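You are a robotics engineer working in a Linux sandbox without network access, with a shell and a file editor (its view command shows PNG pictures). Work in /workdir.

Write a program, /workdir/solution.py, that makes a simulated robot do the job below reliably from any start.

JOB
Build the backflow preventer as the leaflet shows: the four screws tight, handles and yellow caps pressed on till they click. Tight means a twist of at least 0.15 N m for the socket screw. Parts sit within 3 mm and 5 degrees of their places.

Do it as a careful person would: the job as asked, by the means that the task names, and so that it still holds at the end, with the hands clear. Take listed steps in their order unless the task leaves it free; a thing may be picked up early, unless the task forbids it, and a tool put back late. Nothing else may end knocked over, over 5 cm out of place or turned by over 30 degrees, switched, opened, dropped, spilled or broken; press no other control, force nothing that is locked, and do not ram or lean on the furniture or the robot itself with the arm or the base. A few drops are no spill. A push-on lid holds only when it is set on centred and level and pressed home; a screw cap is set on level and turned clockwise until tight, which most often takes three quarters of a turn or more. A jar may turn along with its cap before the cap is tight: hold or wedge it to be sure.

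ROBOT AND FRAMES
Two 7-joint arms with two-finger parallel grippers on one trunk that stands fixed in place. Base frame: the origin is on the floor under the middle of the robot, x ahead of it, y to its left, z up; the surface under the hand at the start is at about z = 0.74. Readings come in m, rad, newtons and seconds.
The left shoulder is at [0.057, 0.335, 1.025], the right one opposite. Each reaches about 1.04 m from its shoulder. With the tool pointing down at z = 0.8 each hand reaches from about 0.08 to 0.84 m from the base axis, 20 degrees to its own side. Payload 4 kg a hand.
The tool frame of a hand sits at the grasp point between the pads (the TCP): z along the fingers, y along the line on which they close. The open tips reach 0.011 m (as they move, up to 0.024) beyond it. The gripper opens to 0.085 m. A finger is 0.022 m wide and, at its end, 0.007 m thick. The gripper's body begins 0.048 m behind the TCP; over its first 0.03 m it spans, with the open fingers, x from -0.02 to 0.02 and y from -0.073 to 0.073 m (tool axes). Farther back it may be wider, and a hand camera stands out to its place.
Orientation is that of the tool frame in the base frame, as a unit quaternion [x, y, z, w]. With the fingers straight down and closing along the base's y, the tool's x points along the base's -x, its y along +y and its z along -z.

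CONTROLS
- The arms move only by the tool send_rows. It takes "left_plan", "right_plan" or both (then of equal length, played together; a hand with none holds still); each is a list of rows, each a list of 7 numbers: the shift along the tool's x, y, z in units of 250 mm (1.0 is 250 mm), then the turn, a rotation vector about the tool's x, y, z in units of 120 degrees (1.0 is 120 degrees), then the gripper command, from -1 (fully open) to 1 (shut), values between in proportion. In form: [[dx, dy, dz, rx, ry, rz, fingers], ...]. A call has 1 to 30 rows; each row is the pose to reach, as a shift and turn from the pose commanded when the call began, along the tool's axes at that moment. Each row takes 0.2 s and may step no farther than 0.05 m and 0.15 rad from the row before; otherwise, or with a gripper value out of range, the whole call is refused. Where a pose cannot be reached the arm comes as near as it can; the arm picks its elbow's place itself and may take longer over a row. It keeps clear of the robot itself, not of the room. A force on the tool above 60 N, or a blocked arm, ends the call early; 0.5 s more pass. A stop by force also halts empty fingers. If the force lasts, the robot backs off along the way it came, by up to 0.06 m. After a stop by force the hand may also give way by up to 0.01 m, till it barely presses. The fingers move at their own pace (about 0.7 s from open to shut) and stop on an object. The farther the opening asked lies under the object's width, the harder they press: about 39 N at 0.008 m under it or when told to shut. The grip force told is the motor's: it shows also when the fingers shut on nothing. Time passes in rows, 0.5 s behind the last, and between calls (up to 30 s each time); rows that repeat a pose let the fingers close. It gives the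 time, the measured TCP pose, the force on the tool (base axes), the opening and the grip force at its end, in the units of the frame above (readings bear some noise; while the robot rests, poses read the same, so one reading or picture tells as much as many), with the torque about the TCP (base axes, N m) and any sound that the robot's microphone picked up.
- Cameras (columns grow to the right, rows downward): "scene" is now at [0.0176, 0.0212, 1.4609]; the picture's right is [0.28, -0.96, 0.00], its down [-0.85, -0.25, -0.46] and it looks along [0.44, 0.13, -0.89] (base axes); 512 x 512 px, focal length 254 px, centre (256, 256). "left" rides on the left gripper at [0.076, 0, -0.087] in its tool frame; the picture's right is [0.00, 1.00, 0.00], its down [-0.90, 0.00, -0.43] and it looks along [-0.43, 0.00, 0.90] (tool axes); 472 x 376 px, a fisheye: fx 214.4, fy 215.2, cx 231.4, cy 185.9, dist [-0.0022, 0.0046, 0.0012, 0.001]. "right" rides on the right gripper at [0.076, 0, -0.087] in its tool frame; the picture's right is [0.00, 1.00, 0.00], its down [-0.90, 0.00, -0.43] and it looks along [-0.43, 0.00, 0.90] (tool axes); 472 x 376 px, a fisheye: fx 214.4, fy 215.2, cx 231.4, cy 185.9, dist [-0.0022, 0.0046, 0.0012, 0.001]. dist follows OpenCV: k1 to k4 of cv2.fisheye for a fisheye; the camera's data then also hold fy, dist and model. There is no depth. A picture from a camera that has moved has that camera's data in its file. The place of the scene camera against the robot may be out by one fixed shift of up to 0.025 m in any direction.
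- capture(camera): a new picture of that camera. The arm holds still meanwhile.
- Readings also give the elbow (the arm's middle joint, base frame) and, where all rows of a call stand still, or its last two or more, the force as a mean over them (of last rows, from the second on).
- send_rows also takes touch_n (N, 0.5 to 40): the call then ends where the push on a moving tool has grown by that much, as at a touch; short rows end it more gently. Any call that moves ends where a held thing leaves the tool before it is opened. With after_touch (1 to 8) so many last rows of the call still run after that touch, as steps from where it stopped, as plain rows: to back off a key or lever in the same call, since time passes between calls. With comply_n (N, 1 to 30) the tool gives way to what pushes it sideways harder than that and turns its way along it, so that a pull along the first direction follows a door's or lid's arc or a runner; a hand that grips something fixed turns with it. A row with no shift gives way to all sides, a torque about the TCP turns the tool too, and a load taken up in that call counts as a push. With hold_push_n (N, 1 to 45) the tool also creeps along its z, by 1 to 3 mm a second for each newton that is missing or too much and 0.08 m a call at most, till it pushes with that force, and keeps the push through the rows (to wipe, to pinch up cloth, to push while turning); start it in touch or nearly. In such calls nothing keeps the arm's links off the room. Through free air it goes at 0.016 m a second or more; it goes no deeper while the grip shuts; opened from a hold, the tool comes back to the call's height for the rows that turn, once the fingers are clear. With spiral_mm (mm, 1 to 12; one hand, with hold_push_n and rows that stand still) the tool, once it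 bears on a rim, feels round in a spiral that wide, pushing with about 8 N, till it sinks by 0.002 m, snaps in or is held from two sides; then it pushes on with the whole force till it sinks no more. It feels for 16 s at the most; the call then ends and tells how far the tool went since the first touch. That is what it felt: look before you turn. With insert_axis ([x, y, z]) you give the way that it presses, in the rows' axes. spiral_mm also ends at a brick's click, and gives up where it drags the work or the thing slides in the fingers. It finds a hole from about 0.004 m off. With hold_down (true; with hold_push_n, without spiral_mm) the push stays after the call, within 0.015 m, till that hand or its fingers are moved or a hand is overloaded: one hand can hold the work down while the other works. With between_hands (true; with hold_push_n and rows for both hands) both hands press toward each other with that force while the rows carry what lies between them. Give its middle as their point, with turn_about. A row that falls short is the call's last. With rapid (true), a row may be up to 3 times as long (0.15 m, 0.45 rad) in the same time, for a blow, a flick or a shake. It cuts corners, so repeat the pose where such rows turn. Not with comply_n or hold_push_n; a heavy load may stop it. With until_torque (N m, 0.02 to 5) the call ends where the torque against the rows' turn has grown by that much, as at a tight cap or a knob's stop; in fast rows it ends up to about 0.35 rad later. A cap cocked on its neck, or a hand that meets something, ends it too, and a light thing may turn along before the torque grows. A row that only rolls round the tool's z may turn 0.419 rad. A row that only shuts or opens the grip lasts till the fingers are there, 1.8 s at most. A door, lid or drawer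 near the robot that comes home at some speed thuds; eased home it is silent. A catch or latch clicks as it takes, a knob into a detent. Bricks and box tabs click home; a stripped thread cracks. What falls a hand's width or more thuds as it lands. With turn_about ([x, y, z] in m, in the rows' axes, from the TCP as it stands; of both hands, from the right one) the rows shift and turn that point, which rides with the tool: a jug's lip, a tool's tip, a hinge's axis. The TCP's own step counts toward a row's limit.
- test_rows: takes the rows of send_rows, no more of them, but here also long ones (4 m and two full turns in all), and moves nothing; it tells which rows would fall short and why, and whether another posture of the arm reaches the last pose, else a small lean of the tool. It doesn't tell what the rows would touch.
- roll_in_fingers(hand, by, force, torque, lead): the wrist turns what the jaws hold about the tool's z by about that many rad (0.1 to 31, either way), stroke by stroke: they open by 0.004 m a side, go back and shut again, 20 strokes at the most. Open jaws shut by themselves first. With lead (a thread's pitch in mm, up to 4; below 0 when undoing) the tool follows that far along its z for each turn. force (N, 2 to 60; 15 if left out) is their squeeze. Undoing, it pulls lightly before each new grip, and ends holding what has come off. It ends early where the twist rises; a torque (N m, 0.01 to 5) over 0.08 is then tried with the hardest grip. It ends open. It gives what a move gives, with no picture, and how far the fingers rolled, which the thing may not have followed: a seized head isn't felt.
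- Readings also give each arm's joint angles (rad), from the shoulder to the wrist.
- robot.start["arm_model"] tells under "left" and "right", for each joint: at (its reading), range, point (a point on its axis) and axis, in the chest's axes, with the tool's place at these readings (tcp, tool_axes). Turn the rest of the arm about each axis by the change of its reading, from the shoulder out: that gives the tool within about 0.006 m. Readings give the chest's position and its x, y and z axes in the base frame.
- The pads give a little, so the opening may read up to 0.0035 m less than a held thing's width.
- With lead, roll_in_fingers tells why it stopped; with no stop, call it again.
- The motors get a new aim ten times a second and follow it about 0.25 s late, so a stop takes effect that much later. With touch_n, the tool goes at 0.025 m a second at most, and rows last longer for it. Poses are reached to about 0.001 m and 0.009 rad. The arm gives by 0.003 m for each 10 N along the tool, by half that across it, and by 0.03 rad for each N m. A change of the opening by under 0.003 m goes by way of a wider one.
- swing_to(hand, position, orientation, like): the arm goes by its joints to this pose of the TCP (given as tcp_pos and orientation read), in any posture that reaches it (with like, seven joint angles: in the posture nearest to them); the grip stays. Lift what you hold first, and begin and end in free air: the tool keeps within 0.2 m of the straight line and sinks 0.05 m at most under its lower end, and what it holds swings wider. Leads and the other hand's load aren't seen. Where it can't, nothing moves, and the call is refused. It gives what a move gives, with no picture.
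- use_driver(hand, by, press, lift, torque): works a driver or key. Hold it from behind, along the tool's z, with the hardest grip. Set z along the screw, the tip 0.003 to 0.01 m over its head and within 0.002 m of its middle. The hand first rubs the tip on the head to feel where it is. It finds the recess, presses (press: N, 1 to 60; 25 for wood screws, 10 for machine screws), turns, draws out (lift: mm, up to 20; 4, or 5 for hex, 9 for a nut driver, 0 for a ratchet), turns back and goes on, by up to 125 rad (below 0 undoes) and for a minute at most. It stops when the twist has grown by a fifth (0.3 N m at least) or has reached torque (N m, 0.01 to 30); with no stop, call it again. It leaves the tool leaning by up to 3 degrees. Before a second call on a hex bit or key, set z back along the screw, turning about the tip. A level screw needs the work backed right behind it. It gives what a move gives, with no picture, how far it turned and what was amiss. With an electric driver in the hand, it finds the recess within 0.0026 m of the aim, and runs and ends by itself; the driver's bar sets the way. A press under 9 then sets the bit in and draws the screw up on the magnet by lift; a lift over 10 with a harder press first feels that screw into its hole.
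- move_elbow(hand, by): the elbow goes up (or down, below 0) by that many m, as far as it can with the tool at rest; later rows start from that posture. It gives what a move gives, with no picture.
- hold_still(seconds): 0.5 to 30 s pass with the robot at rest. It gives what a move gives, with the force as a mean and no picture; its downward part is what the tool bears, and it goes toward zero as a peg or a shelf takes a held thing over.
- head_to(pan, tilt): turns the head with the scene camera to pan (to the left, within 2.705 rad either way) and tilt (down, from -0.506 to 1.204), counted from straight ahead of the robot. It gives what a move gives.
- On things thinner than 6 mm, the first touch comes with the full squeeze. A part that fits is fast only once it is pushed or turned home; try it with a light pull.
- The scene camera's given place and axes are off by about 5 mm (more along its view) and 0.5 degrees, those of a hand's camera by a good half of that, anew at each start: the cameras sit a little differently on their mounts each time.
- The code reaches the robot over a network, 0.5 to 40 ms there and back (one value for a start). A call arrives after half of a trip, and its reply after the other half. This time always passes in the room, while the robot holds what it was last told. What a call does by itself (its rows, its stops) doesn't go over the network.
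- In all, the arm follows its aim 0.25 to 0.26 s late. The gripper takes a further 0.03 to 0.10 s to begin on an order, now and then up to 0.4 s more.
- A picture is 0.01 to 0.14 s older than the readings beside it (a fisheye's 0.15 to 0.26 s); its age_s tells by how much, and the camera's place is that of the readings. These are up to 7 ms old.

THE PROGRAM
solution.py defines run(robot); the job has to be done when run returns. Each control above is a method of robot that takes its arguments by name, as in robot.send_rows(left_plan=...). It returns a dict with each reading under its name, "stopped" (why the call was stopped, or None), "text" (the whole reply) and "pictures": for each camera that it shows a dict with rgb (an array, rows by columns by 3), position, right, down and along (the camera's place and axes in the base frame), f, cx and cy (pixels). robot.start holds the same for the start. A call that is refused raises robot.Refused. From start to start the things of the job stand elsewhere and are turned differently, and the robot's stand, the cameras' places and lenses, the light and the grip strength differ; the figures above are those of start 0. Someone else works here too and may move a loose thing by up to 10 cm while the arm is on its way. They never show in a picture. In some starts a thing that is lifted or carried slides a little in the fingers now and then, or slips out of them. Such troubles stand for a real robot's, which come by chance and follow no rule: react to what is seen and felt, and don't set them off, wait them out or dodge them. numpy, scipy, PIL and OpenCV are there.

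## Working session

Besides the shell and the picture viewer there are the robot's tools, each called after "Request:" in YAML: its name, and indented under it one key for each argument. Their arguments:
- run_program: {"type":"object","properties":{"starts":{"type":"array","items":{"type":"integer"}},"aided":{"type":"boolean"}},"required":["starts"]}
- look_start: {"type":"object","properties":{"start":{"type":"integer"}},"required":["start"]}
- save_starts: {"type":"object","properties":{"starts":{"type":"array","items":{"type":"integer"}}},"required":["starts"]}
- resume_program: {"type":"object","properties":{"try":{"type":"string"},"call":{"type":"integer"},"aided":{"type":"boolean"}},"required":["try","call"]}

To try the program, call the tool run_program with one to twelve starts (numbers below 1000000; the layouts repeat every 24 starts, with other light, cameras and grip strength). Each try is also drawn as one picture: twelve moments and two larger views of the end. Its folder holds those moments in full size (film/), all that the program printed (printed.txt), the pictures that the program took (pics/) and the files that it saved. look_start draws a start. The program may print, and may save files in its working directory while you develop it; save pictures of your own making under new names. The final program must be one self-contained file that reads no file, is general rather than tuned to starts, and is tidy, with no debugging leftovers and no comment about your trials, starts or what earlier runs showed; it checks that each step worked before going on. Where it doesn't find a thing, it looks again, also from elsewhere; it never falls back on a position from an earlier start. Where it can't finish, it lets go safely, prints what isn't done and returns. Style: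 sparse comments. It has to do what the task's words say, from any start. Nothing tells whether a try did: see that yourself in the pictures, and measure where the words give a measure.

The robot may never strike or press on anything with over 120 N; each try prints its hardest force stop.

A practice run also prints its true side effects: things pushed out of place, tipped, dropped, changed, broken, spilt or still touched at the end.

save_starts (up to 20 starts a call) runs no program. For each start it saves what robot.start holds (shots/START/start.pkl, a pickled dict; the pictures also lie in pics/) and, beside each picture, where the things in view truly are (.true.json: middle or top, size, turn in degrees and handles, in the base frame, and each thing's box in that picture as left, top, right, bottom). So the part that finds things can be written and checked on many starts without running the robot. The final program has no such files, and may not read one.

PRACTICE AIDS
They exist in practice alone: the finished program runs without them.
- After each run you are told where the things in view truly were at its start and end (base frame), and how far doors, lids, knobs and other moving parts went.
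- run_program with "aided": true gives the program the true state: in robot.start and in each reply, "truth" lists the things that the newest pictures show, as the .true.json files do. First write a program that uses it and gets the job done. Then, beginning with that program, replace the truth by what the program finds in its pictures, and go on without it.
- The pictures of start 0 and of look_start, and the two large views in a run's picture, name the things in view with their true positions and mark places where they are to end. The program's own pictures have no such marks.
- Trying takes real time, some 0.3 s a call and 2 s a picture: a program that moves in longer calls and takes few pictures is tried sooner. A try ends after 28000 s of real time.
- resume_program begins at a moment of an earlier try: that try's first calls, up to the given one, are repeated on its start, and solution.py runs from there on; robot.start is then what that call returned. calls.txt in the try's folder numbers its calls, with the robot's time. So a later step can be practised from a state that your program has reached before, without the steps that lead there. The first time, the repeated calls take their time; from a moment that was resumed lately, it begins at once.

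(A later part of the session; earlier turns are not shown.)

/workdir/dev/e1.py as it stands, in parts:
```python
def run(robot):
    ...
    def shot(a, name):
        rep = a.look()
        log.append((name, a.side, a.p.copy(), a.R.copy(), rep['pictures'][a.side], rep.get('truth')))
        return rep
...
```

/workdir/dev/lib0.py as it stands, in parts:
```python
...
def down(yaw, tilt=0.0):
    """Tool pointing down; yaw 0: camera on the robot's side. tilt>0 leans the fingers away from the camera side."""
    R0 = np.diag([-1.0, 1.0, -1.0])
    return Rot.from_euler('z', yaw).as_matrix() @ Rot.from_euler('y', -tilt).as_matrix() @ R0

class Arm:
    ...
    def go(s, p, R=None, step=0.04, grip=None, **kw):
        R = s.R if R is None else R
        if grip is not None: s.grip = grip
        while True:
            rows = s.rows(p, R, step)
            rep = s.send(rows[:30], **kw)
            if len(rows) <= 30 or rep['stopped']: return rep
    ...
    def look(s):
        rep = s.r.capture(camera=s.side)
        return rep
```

View /workdir/v/a.png

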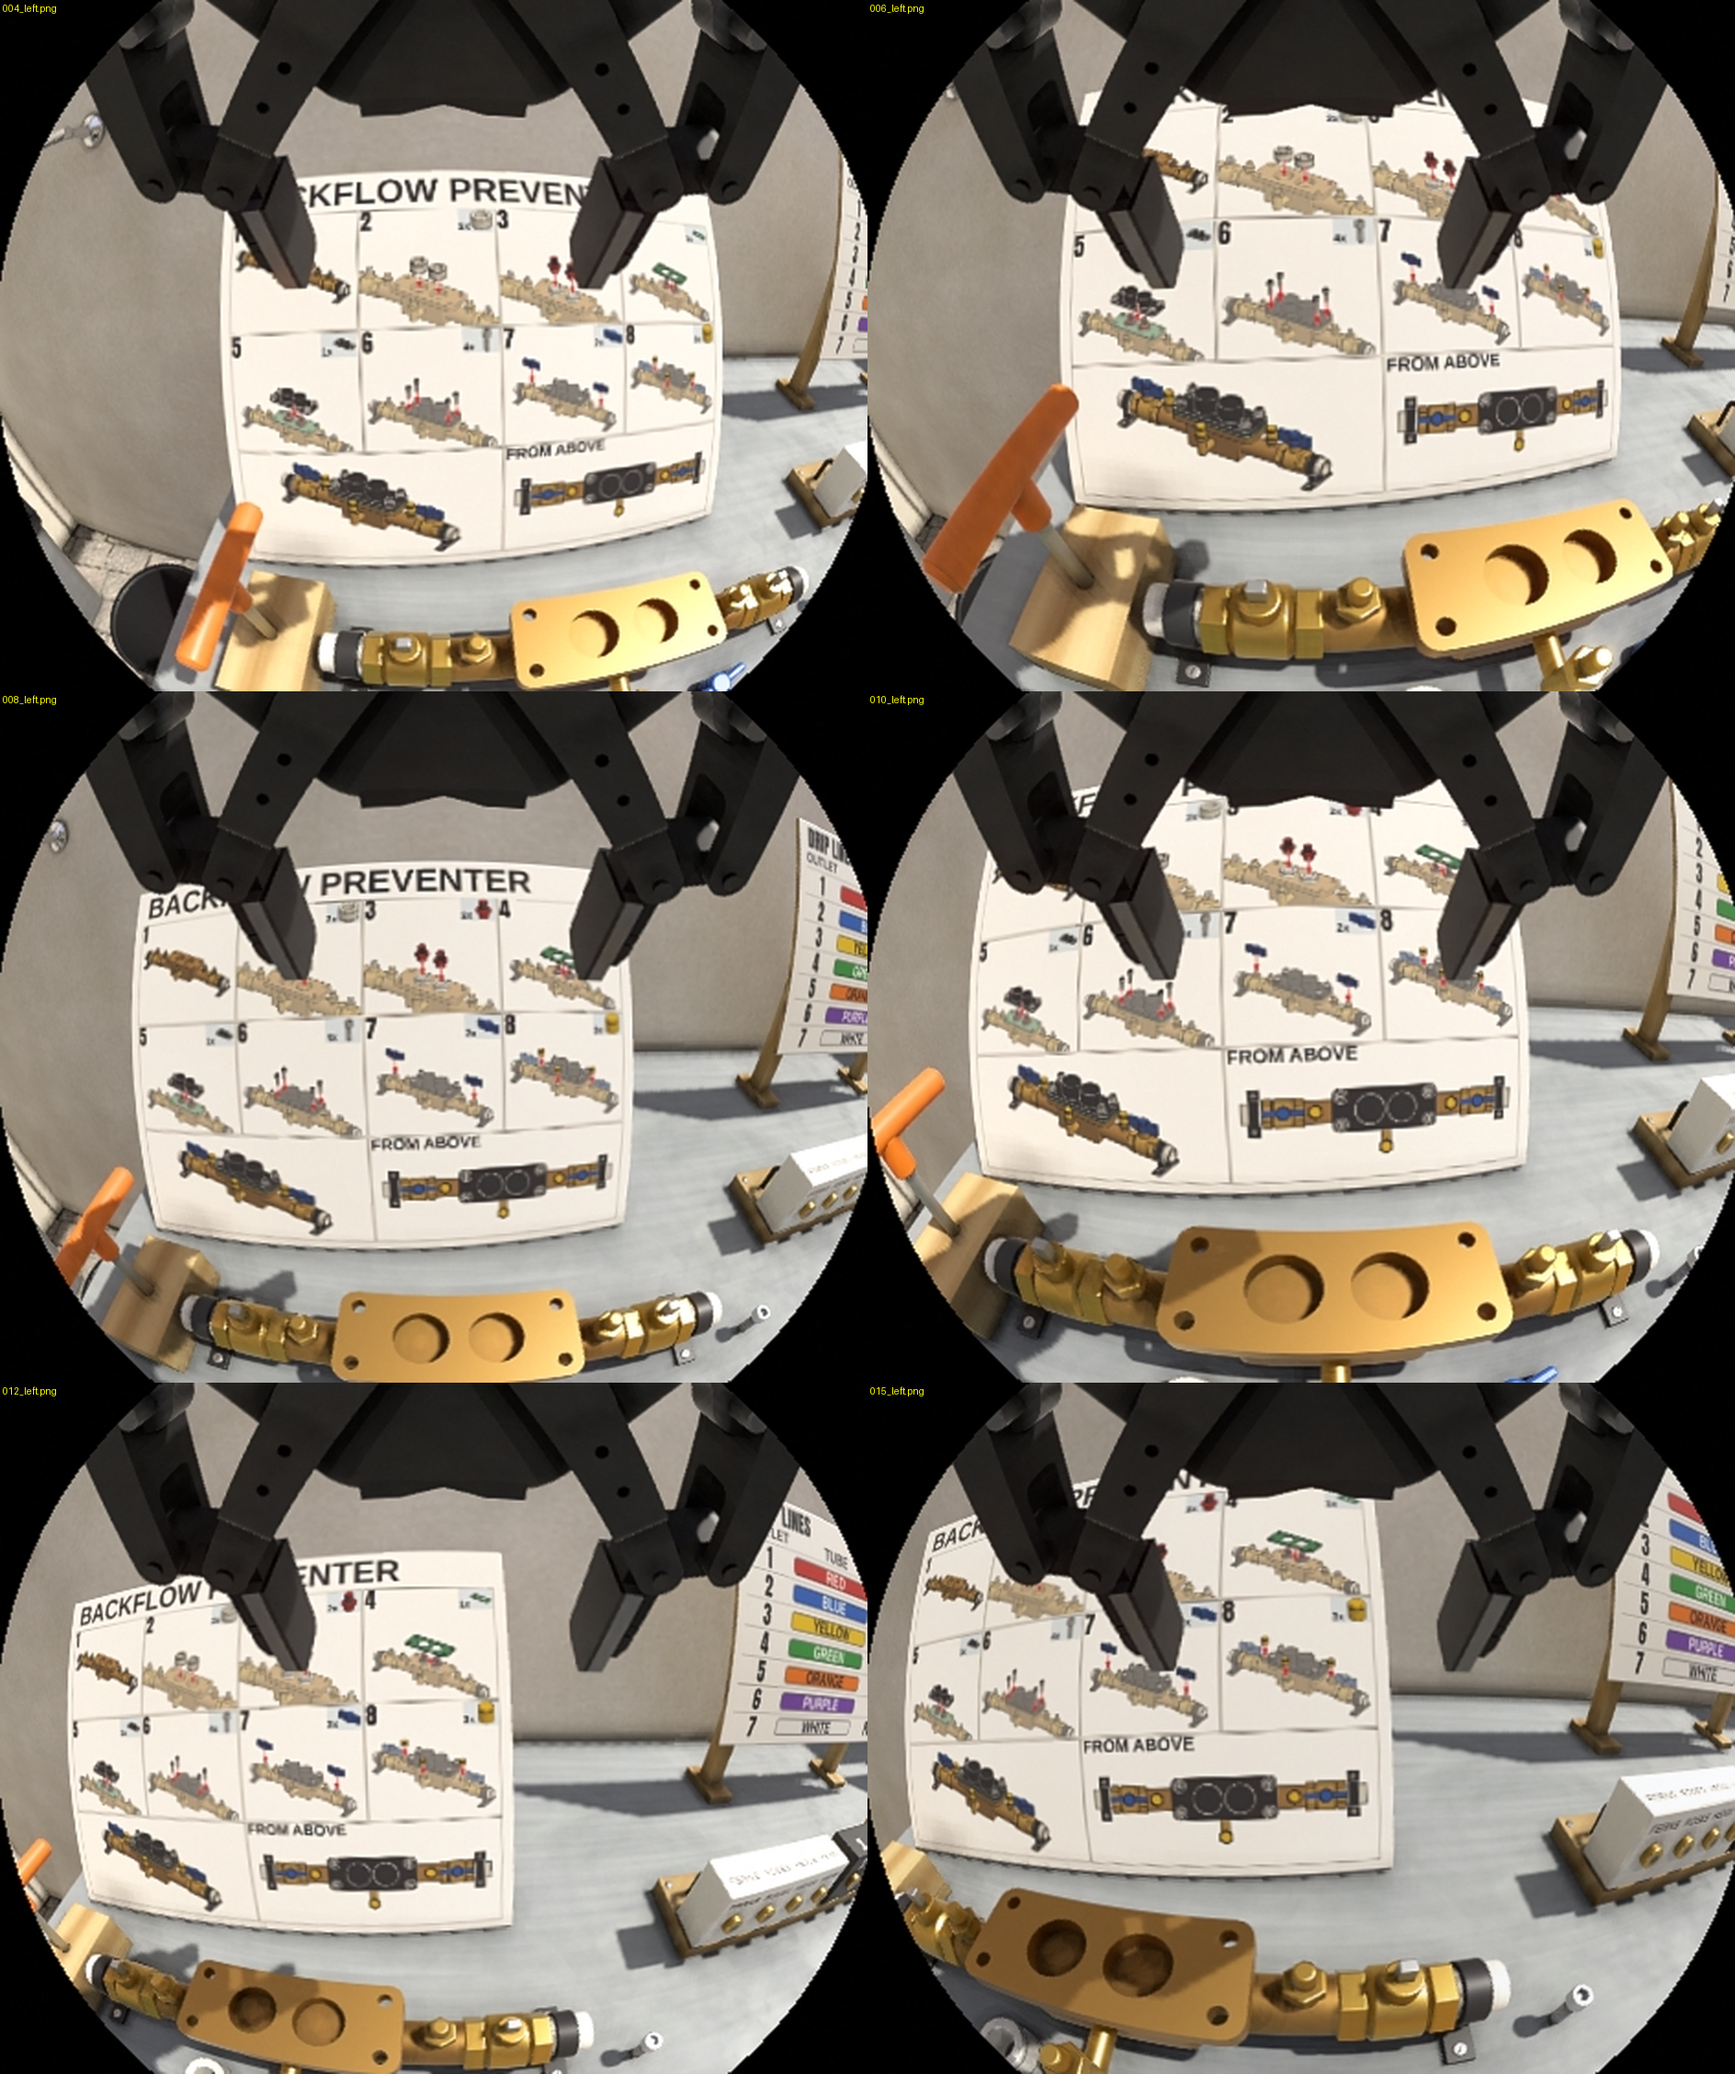

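View /workdir/v/b.png

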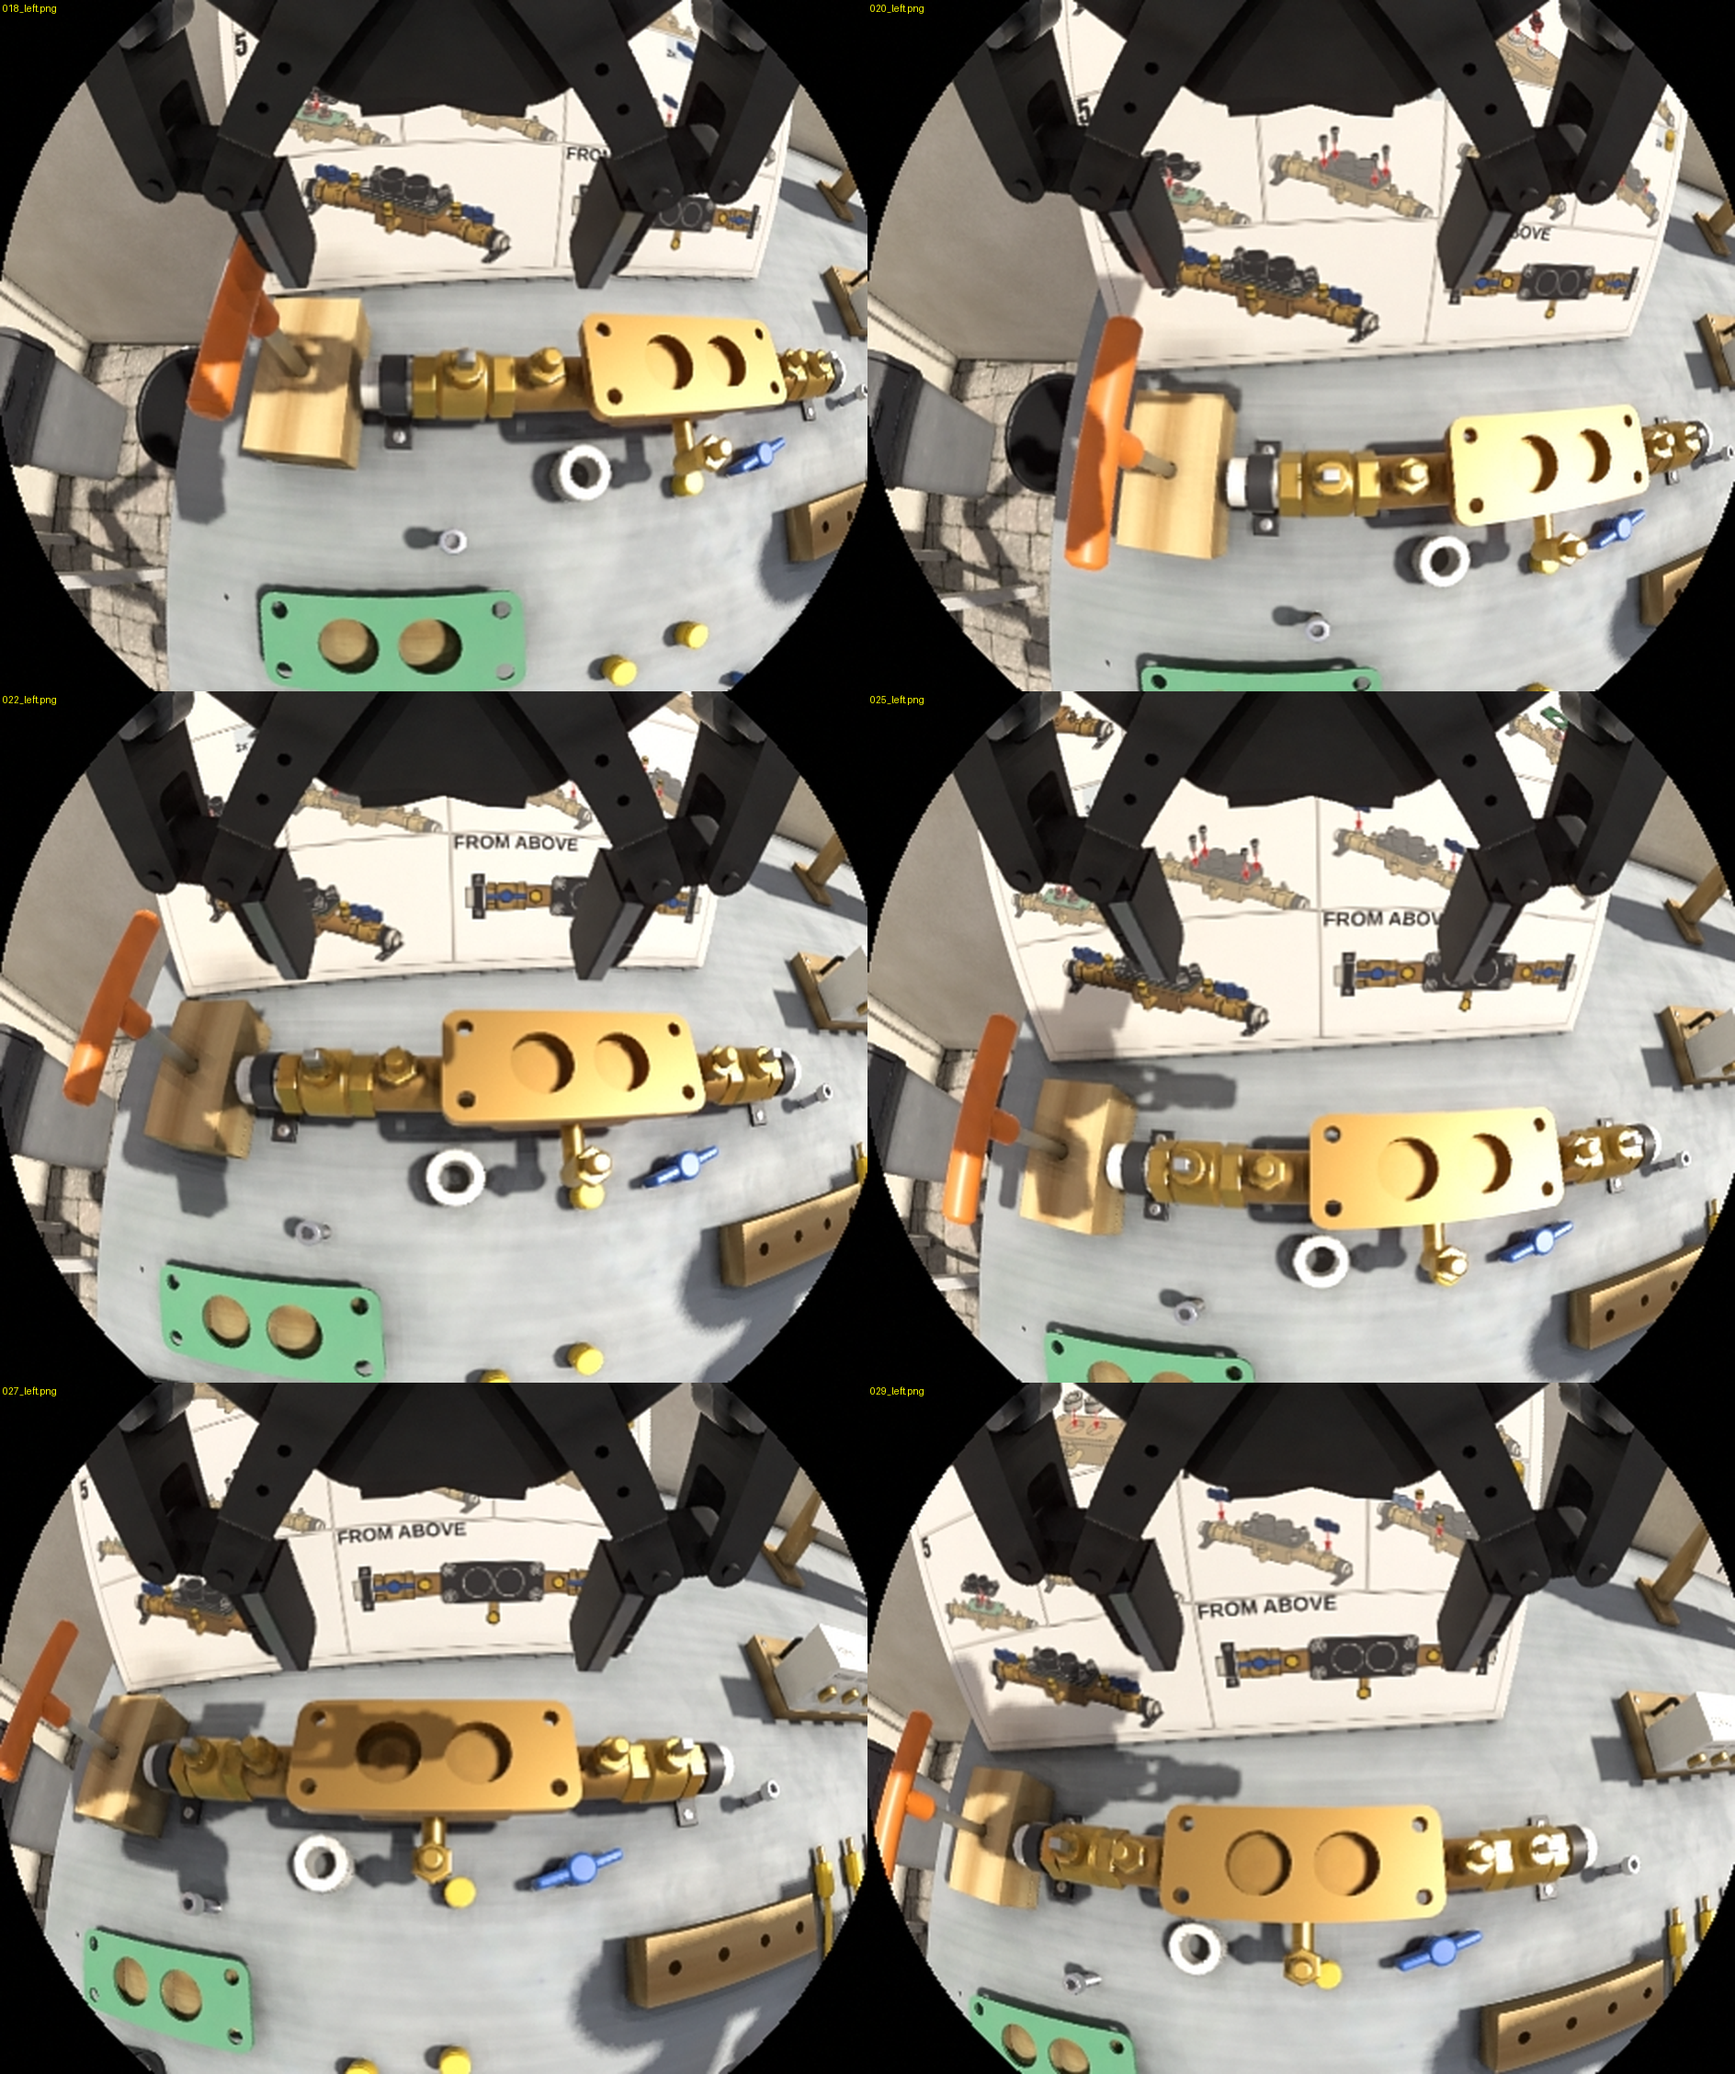

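```bash
cd /workdir; python3 -c "
import pickle
L=pickle.load(open('runs/004_start0/e1.pkl','rb'))
S={}
for l in L:
    t=l[5]
    if isinstance(t,dict): t=t.get('things',t)
    for x in t:
        if x['name'] not in S: S[x['name']]=x; print(x)
print(type(L[0][5]), L[0][5].keys() if isinstance(L[0][5],dict) else '')
import numpy as np
for l in L[::3]:
    p,R,c=l[2],l[3],l[4]
    print(np.round(R.T@(c['position']-p),4), np.round(R.T@c['right'],4),np.round(R.T@c['along'],4),c['age_s'])
"; ls runs/004_start0/film; python3 -c "
from PIL import Image
print(Image.open('/workdir/runs/004_start0/film.png').size)"
```

```text
{'name': 'check seat', 'centre': [0.21, -0.011, 0.75], 'size': [0.031, 0.031, 0.02], 'yaw': -173.0, 'tilt': 0, 'foot_top_z': [0.74, 0.76]}
{'name': 'check poppet', 'centre': [0.279, -0.063, 0.756], 'size': [0.026, 0.026, 0.032], 'yaw': -110.0, 'tilt': 0, 'foot_top_z': [0.74, 0.772]}
{'name': 'cover gasket', 'centre': [0.354, 0.308, 0.759], 'size': [0.138, 0.056, 0.003], 'yaw': -86.0, 'tilt': 0, 'foot_top_z': [0.758, 0.761]}
{'name': 'domed cover', 'centre': [0.26, 0.381, 0.756], 'size': [0.138, 0.056, 0.032], 'yaw': 101.0, 'tilt': 0, 'foot_top_z': [0.74, 0.772]}
{'name': 'socket screw', 'centre': [0.413, 0.276, 0.756], 'size': [0.013, 0.013, 0.033], 'yaw': 174.0, 'tilt': 0, 'foot_top_z': [0.74, 0.773]}
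{'name': 'wing handle', 'centre': [0.444, 0.059, 0.749], 'size': [0.054, 0.018, 0.019], 'yaw': -75.0, 'tilt': 0, 'foot_top_z': [0.74, 0.759]}
{'name': 'test cap', 'centre': [0.434, 0.127, 0.748], 'size': [0.016, 0.016, 0.016], 'yaw': -11.0, 'tilt': 0, 'foot_top_z': [0.74, 0.756]}
{'name': 'tee hex key', 'centre': [0.498, 0.356, 0.808], 'size': [0.096, 0.016, 0.116], 'yaw': -2.0, 'tilt': 0, 'foot_top_z': [0.75, 0.866]}
{'name': 'backflow leaflet', 'centre': [0.681, 0.208, 0.873], 'size': [0.42, 0.193, 0.265], 'yaw': -86.0, 'tilt': 0, 'foot_top_z': [0.74, 1.005]}
{'name': 'screw block', 'centre': [0.38, -0.045, 0.753], 'size': [0.144, 0.04, 0.026], 'yaw': -90.0, 'tilt': 0, 'foot_top_z': [0.74, 0.766]}
<class 'list'> 
[ 0.0759  0.0008 -0.0865] [-7.e-04  1.e+00  4.e-04] [-4.290e-01 -6.000e-04  9.033e-01] 0.18
[ 0.076   0.001  -0.0862] [-0.0017  1.      0.0013] [-0.4303 -0.0021  0.9027] 0.183
[ 0.0759  0.0008 -0.0864] [-1.2e-03  1.0e+00 -3.0e-04] [-4.299e-01 -2.000e-04  9.028e-01] 0.166
[ 0.0759  0.0007 -0.0866] [-1.7e-03  1.0e+00  5.0e-04] [-0.4303 -0.0011  0.9027] 0.176
[ 0.0759  0.0005 -0.0867] [-1.7e-03  1.0e+00  5.0e-04] [-0.4291 -0.0012  0.9032] 0.162
[ 0.0757  0.0011 -0.0869] [-2.1e-03  1.0e+00  9.0e-04] [-0.4289 -0.0017  0.9033] 0.183
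[ 0.0761  0.0007 -0.0864] [-3.e-04  1.e+00  1.e-04] [-4.298e-01 -2.000e-04  9.029e-01] 0.184
00_0s.png
01_5s.png
02_5s.png
03_11s.png
04_11s.png
05_17s.png
06_17s.png
07_22s.png
08_22s.png
09_28s.png
10_28s.png
11_28s.png
(1280, 1000)
```

View /workdir/runs/004_start0/film.png

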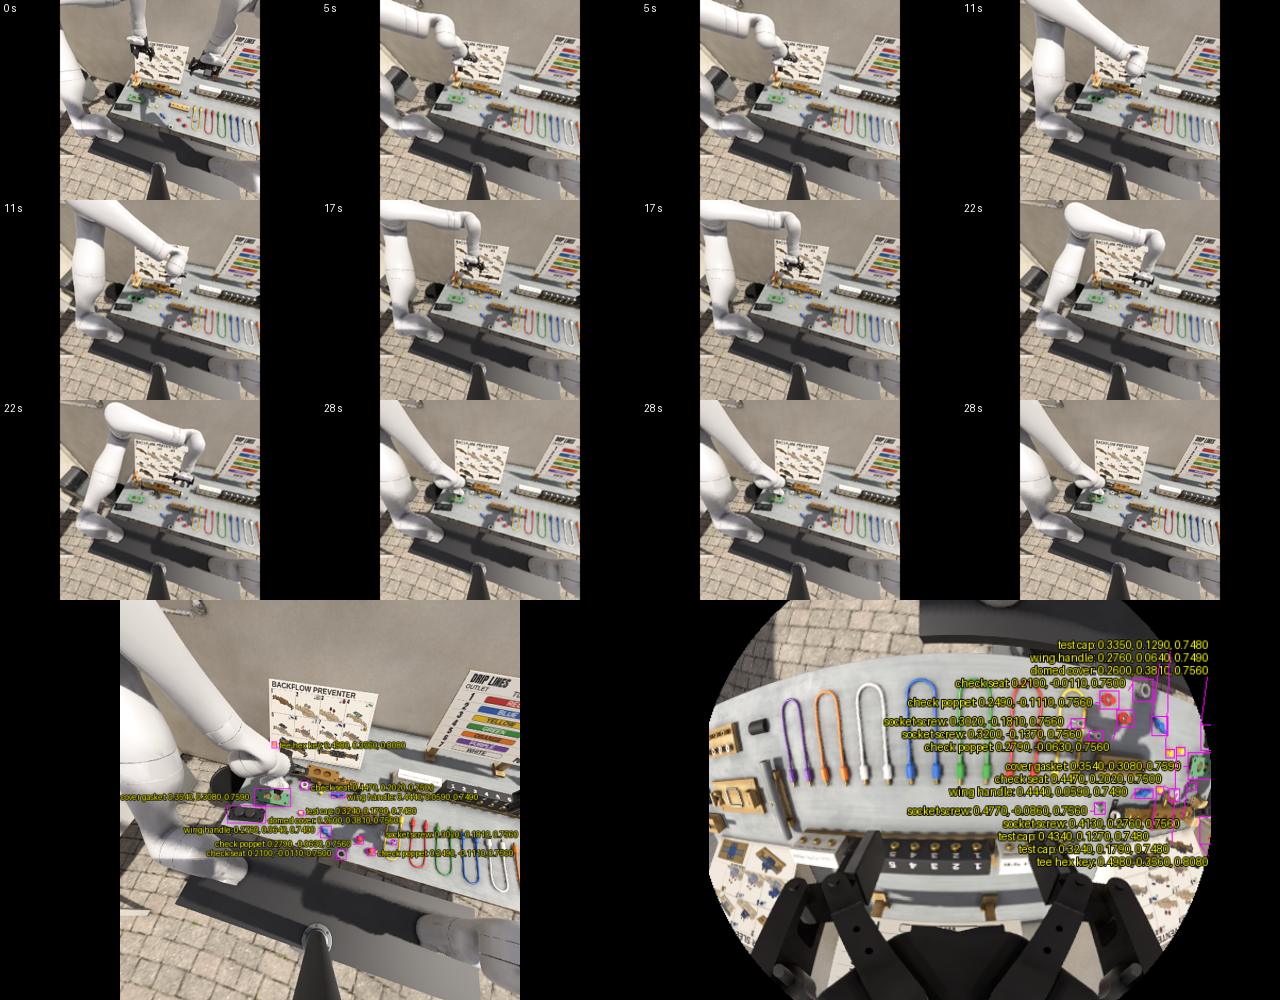

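```bash
cd /workdir; cat > dev/cam0.py <<'EOF'
import numpy as np, cv2, pickle, json
from scipy.spatial.transform import Rotation as Rot
def axes(pic): 
    M=np.array([pic['right'],pic['down'],pic['along']],float).T
    u,s,vt=np.linalg.svd(M); return u@vt
def project(pic,P,corr=None):
    R=axes(pic); c=np.array(pic['position'],float)
    if corr is not None:
        c=c+R@corr[:3]; R=R@Rot.from_rotvec(corr[3:6]).as_matrix()
    q=(np.asarray(P,float)-c)@R
    if pic.get('model')=='fisheye':
        r=np.hypot(q[...,0],q[...,1]); th=np.arctan2(r,q[...,2]); k=pic['dist']; t2=th*th
        d=th*(1+t2*(k[0]+t2*(k[1]+t2*(k[2]+t2*k[3]))))/np.maximum(r,1e-12)
        return np.stack([pic['f']*q[...,0]*d+pic['cx'],pic['fy']*q[...,1]*d+pic['cy']],-1)
    return np.stack([pic['f']*q[...,0]/q[...,2]+pic['cx'],pic['f']*q[...,1]/q[...,2]+pic['cy']],-1)
def rect(pic,c,ex,ey,w,h,res,corr=None):
    u=(np.arange(w)-(w-1)/2)*res; v=(np.arange(h)-(h-1)/2)*res
    P=np.asarray(c)+u[None,:,None]*np.asarray(ex)+v[:,None,None]*np.asarray(ey)
    uv=project(pic,P,corr).astype(np.float32)
    return cv2.remap(pic['rgb'],uv[...,0],uv[...,1],cv2.INTER_CUBIC)
def save(name,im): cv2.imwrite(name,np.ascontiguousarray(im[...,::-1]) if im.ndim==3 else im)
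def grid(ims,cols):
    h=max(i.shape[0] for i in ims); w=max(i.shape[1] for i in ims)
    W=np.zeros((h*((len(ims)+cols-1)//cols),w*cols,3),np.uint8)
    for k,i in enumerate(ims):
        if i.ndim==2: i=np.dstack([i]*3)
        W[k//cols*h:k//cols*h+i.shape[0],k%cols*w:k%cols*w+i.shape[1]]=i
    return W
EOF
cat > dev/t1.py <<'EOF'
from cam0 import *
ims=[]
for i in range(24):
    s=pickle.load(open(f'shots/{i}/start.pkl','rb'))
    im=rect(s['pictures']['scene'],[0.55,0.05,0.79],[0,-1,0],[-1,0,0],320,260,0.003)
    for x in (0.3,0.4,0.5,0.6,0.7,0.8):
        cv2.putText(im,str(x),(0,int(129.5-(x-0.55)/0.003)),0,0.3,(255,0,0))
    for sy in (0.33,-0.33):
        cv2.circle(im,(int(159.5-(sy-0.05)/0.003),int(129.5-(0.06-0.55)/0.003)),int(0.706/0.003),(255,0,255),1)
    cv2.putText(im,str(i),(290,15),0,0.5,(255,255,0))
    ims.append(im)
save('v/a.png',grid(ims,5))
EOF
PYTHONPATH=dev python3 dev/t1.py
```

```text
Traceback (most recent call last):
  File "/workdir/dev/t1.py", line 1, in <module>
    from cam0 import *
  File "/workdir/dev/cam0.py", line 1, in <module>
    import numpy as np, cv2, pickle, json
ModuleNotFoundError: No module named 'cv2'
```

View /workdir/v/a.png

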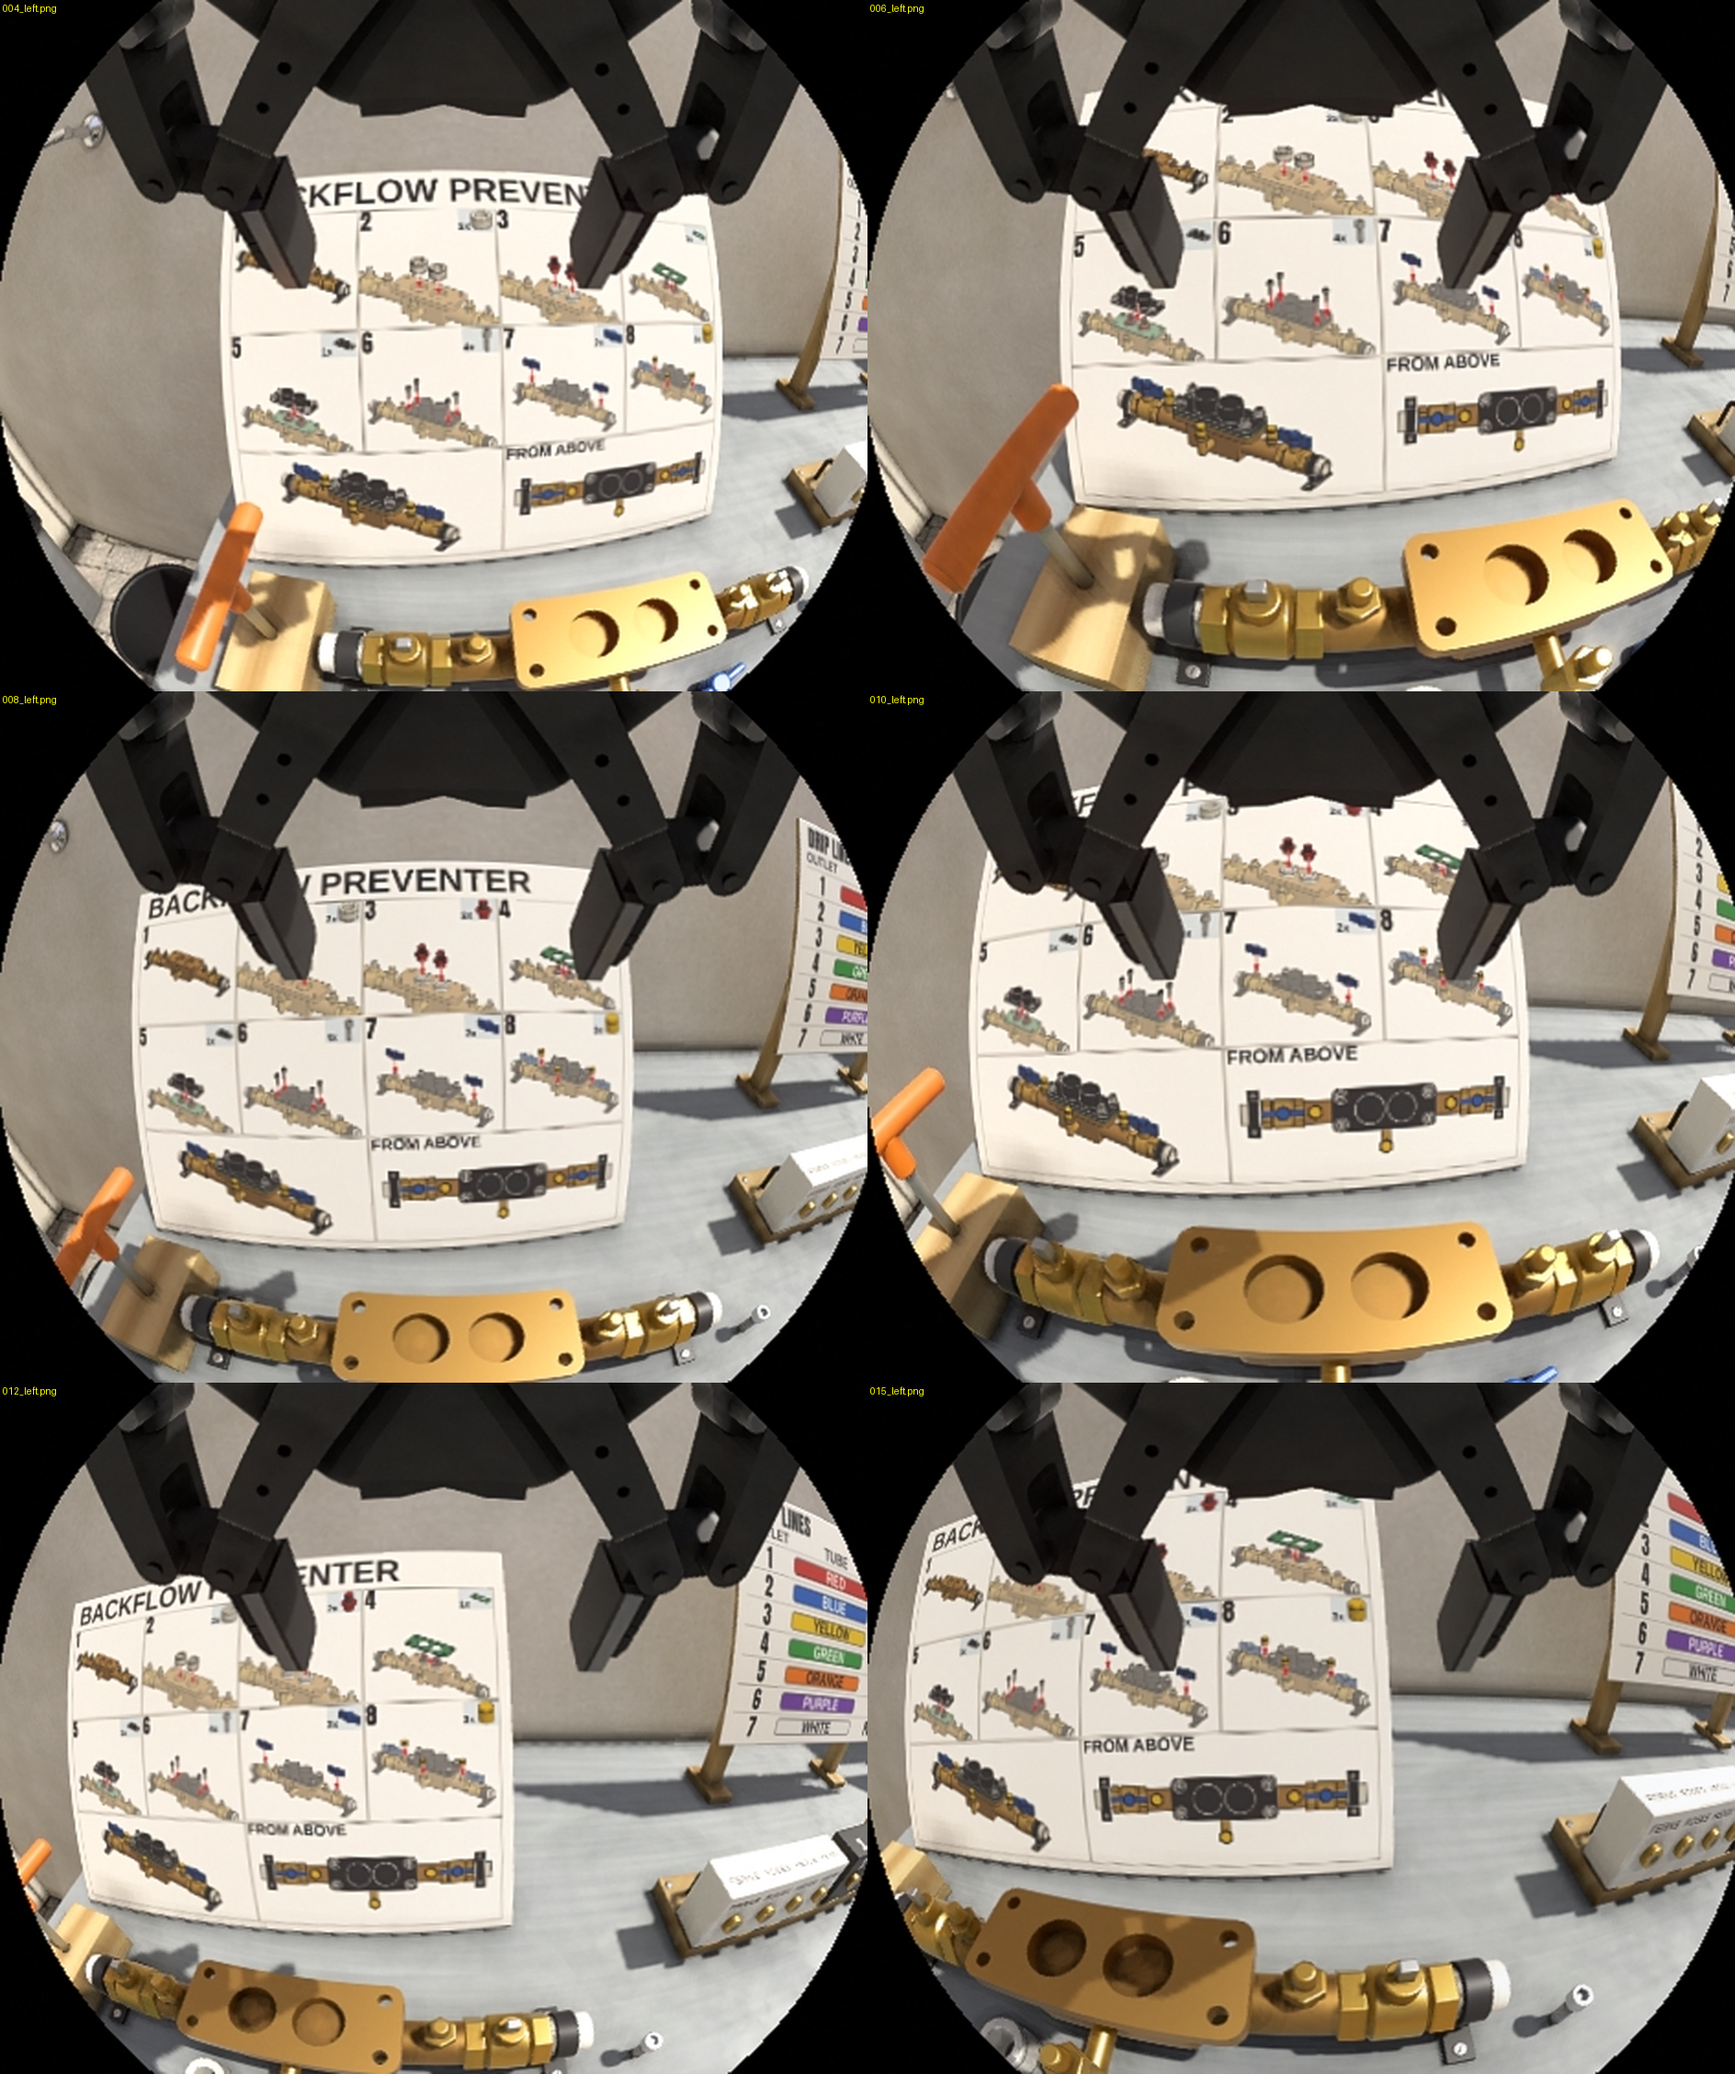

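```bash
cd /workdir; echo $PYTHONPATH; python3 dev/t1.py && echo ok; which gcc g++ cc; python3 -c "import torch" ; lscpu | grep -E "Model name|Flags" | cut -c1-900
```

```text
okwhich: no gcc in (/usr/local/sbin:/usr/local/bin:/usr/sbin:/usr/bin:/sbin:/bin)
which: no g++ in (/usr/local/sbin:/usr/local/bin:/usr/sbin:/usr/bin:/sbin:/bin)
which: no cc in (/usr/local/sbin:/usr/local/bin:/usr/sbin:/usr/bin:/sbin:/bin)
Traceback (most recent call last):
  File "<string>", line 1, in <module>
    import torch
ModuleNotFoundError: No module named 'torch'
bash: lscpu: command not found
```

View /workdir/v/a.png

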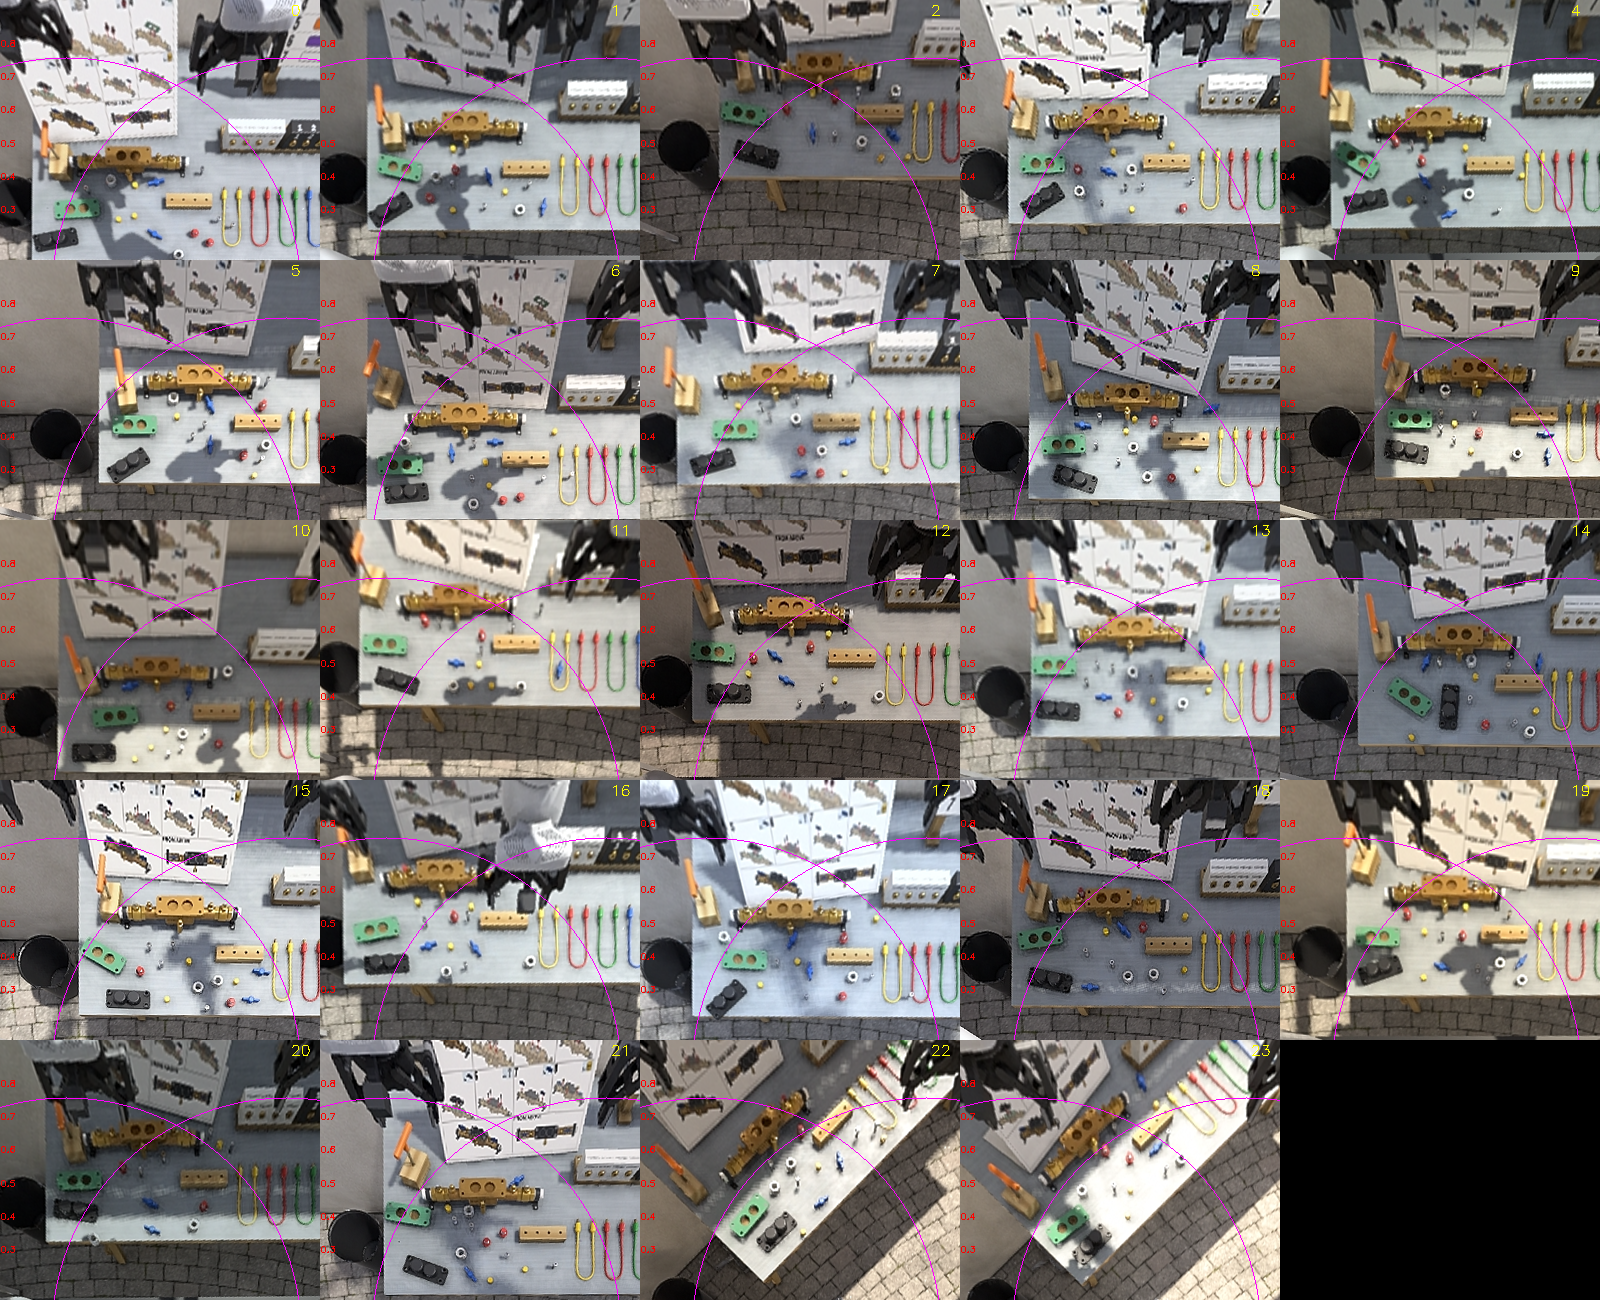

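```bash
cd /workdir; cat > dev/e2.py <<'EOF'
def run(robot):
    L, Rr = Arm(robot, 'left'), Arm(robot, 'right')
    log = []
    def shot(a, name):
        a.r.hold_still(seconds=0.5)
        rep = a.look()
        log.append((name, a.side, a.p.copy(), a.R.copy(), rep['pictures'][a.side], rep.get('truth')))
        return rep
    Rr.go([0.35, -0.4, 1.05])
    B = np.array([0.505, 0.135, 0.80])
    def aim(P, yaw, tilt, dist, off=0.035):
        R = down(yaw, tilt)
        return np.asarray(P) - R @ np.array([off, 0, dist]), R
    L.go([0.45, 0.15, 0.95], down(0))
    for yaw, tilt, dist in [(0,0,0.06),(0,0,0.12),(0.8,0,0.07),(1.5,0,0.09),(-0.8,0,0.07),(-1.5,0,0.09),(0,0.5,0.06),(0,0.9,0.08),(0,-0.3,0.07),(0.7,0.5,0.07),(-0.7,0.5,0.07)]:
        rep = L.go(*aim(B, yaw, tilt, dist)); print(rep['stopped'], L.p, L.q)
        shot(L, 'flange')
    for dy in (0.115, -0.115):
        for yaw, tilt, dist in [(0,0,0.045),(0,0.5,0.04),(0,1.0,0.05),(-0.7*np.sign(dy),0.5,0.05)]:
            rep = L.go(*aim(B + [0, dy, 0], yaw, tilt, dist, 0.025)); print(rep['stopped'], L.p, L.q)
            shot(L, 'stem')
    L.go([0.45, 0.15, 0.95], down(0))
    for name, P, yaw in [('seat', (0.21, -0.011, 0.75), -1.57), ('poppet', (0.279, -0.063, 0.756), -1.2), ('handle', (0.276, 0.064, 0.749), -0.54), ('cap', (0.335, 0.129, 0.748), -0.5),
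                         ('screw', (0.413, 0.276, 0.756), -0.4), ('cover', (0.26, 0.381, 0.756), 0), ('gasket', (0.354, 0.308, 0.759), 0)]:
        L.go([L.p[0], L.p[1], 0.88], down(yaw))
        L.go([P[0], P[1], 0.88])
        for tilt, dist, off in [(0, 0.04, 0.02), (0, 0.04, 0.07), (0.6, 0.045, 0.02)] + ([(1.0, 0.05, 0.02)] if name in ('poppet', 'screw', 'seat', 'handle') else []):
            p, R = aim(P, yaw, tilt, dist, off)
            p[2] = max(p[2], 0.795)
            rep = L.go(p, R); print(name, rep['stopped'], L.p, L.q)
            shot(L, name)
    pickle.dump(log, open('e2.pkl', 'wb'))
EOF
cat dev/lib0.py dev/e2.py > solution.py
```

```text
(no output)
```

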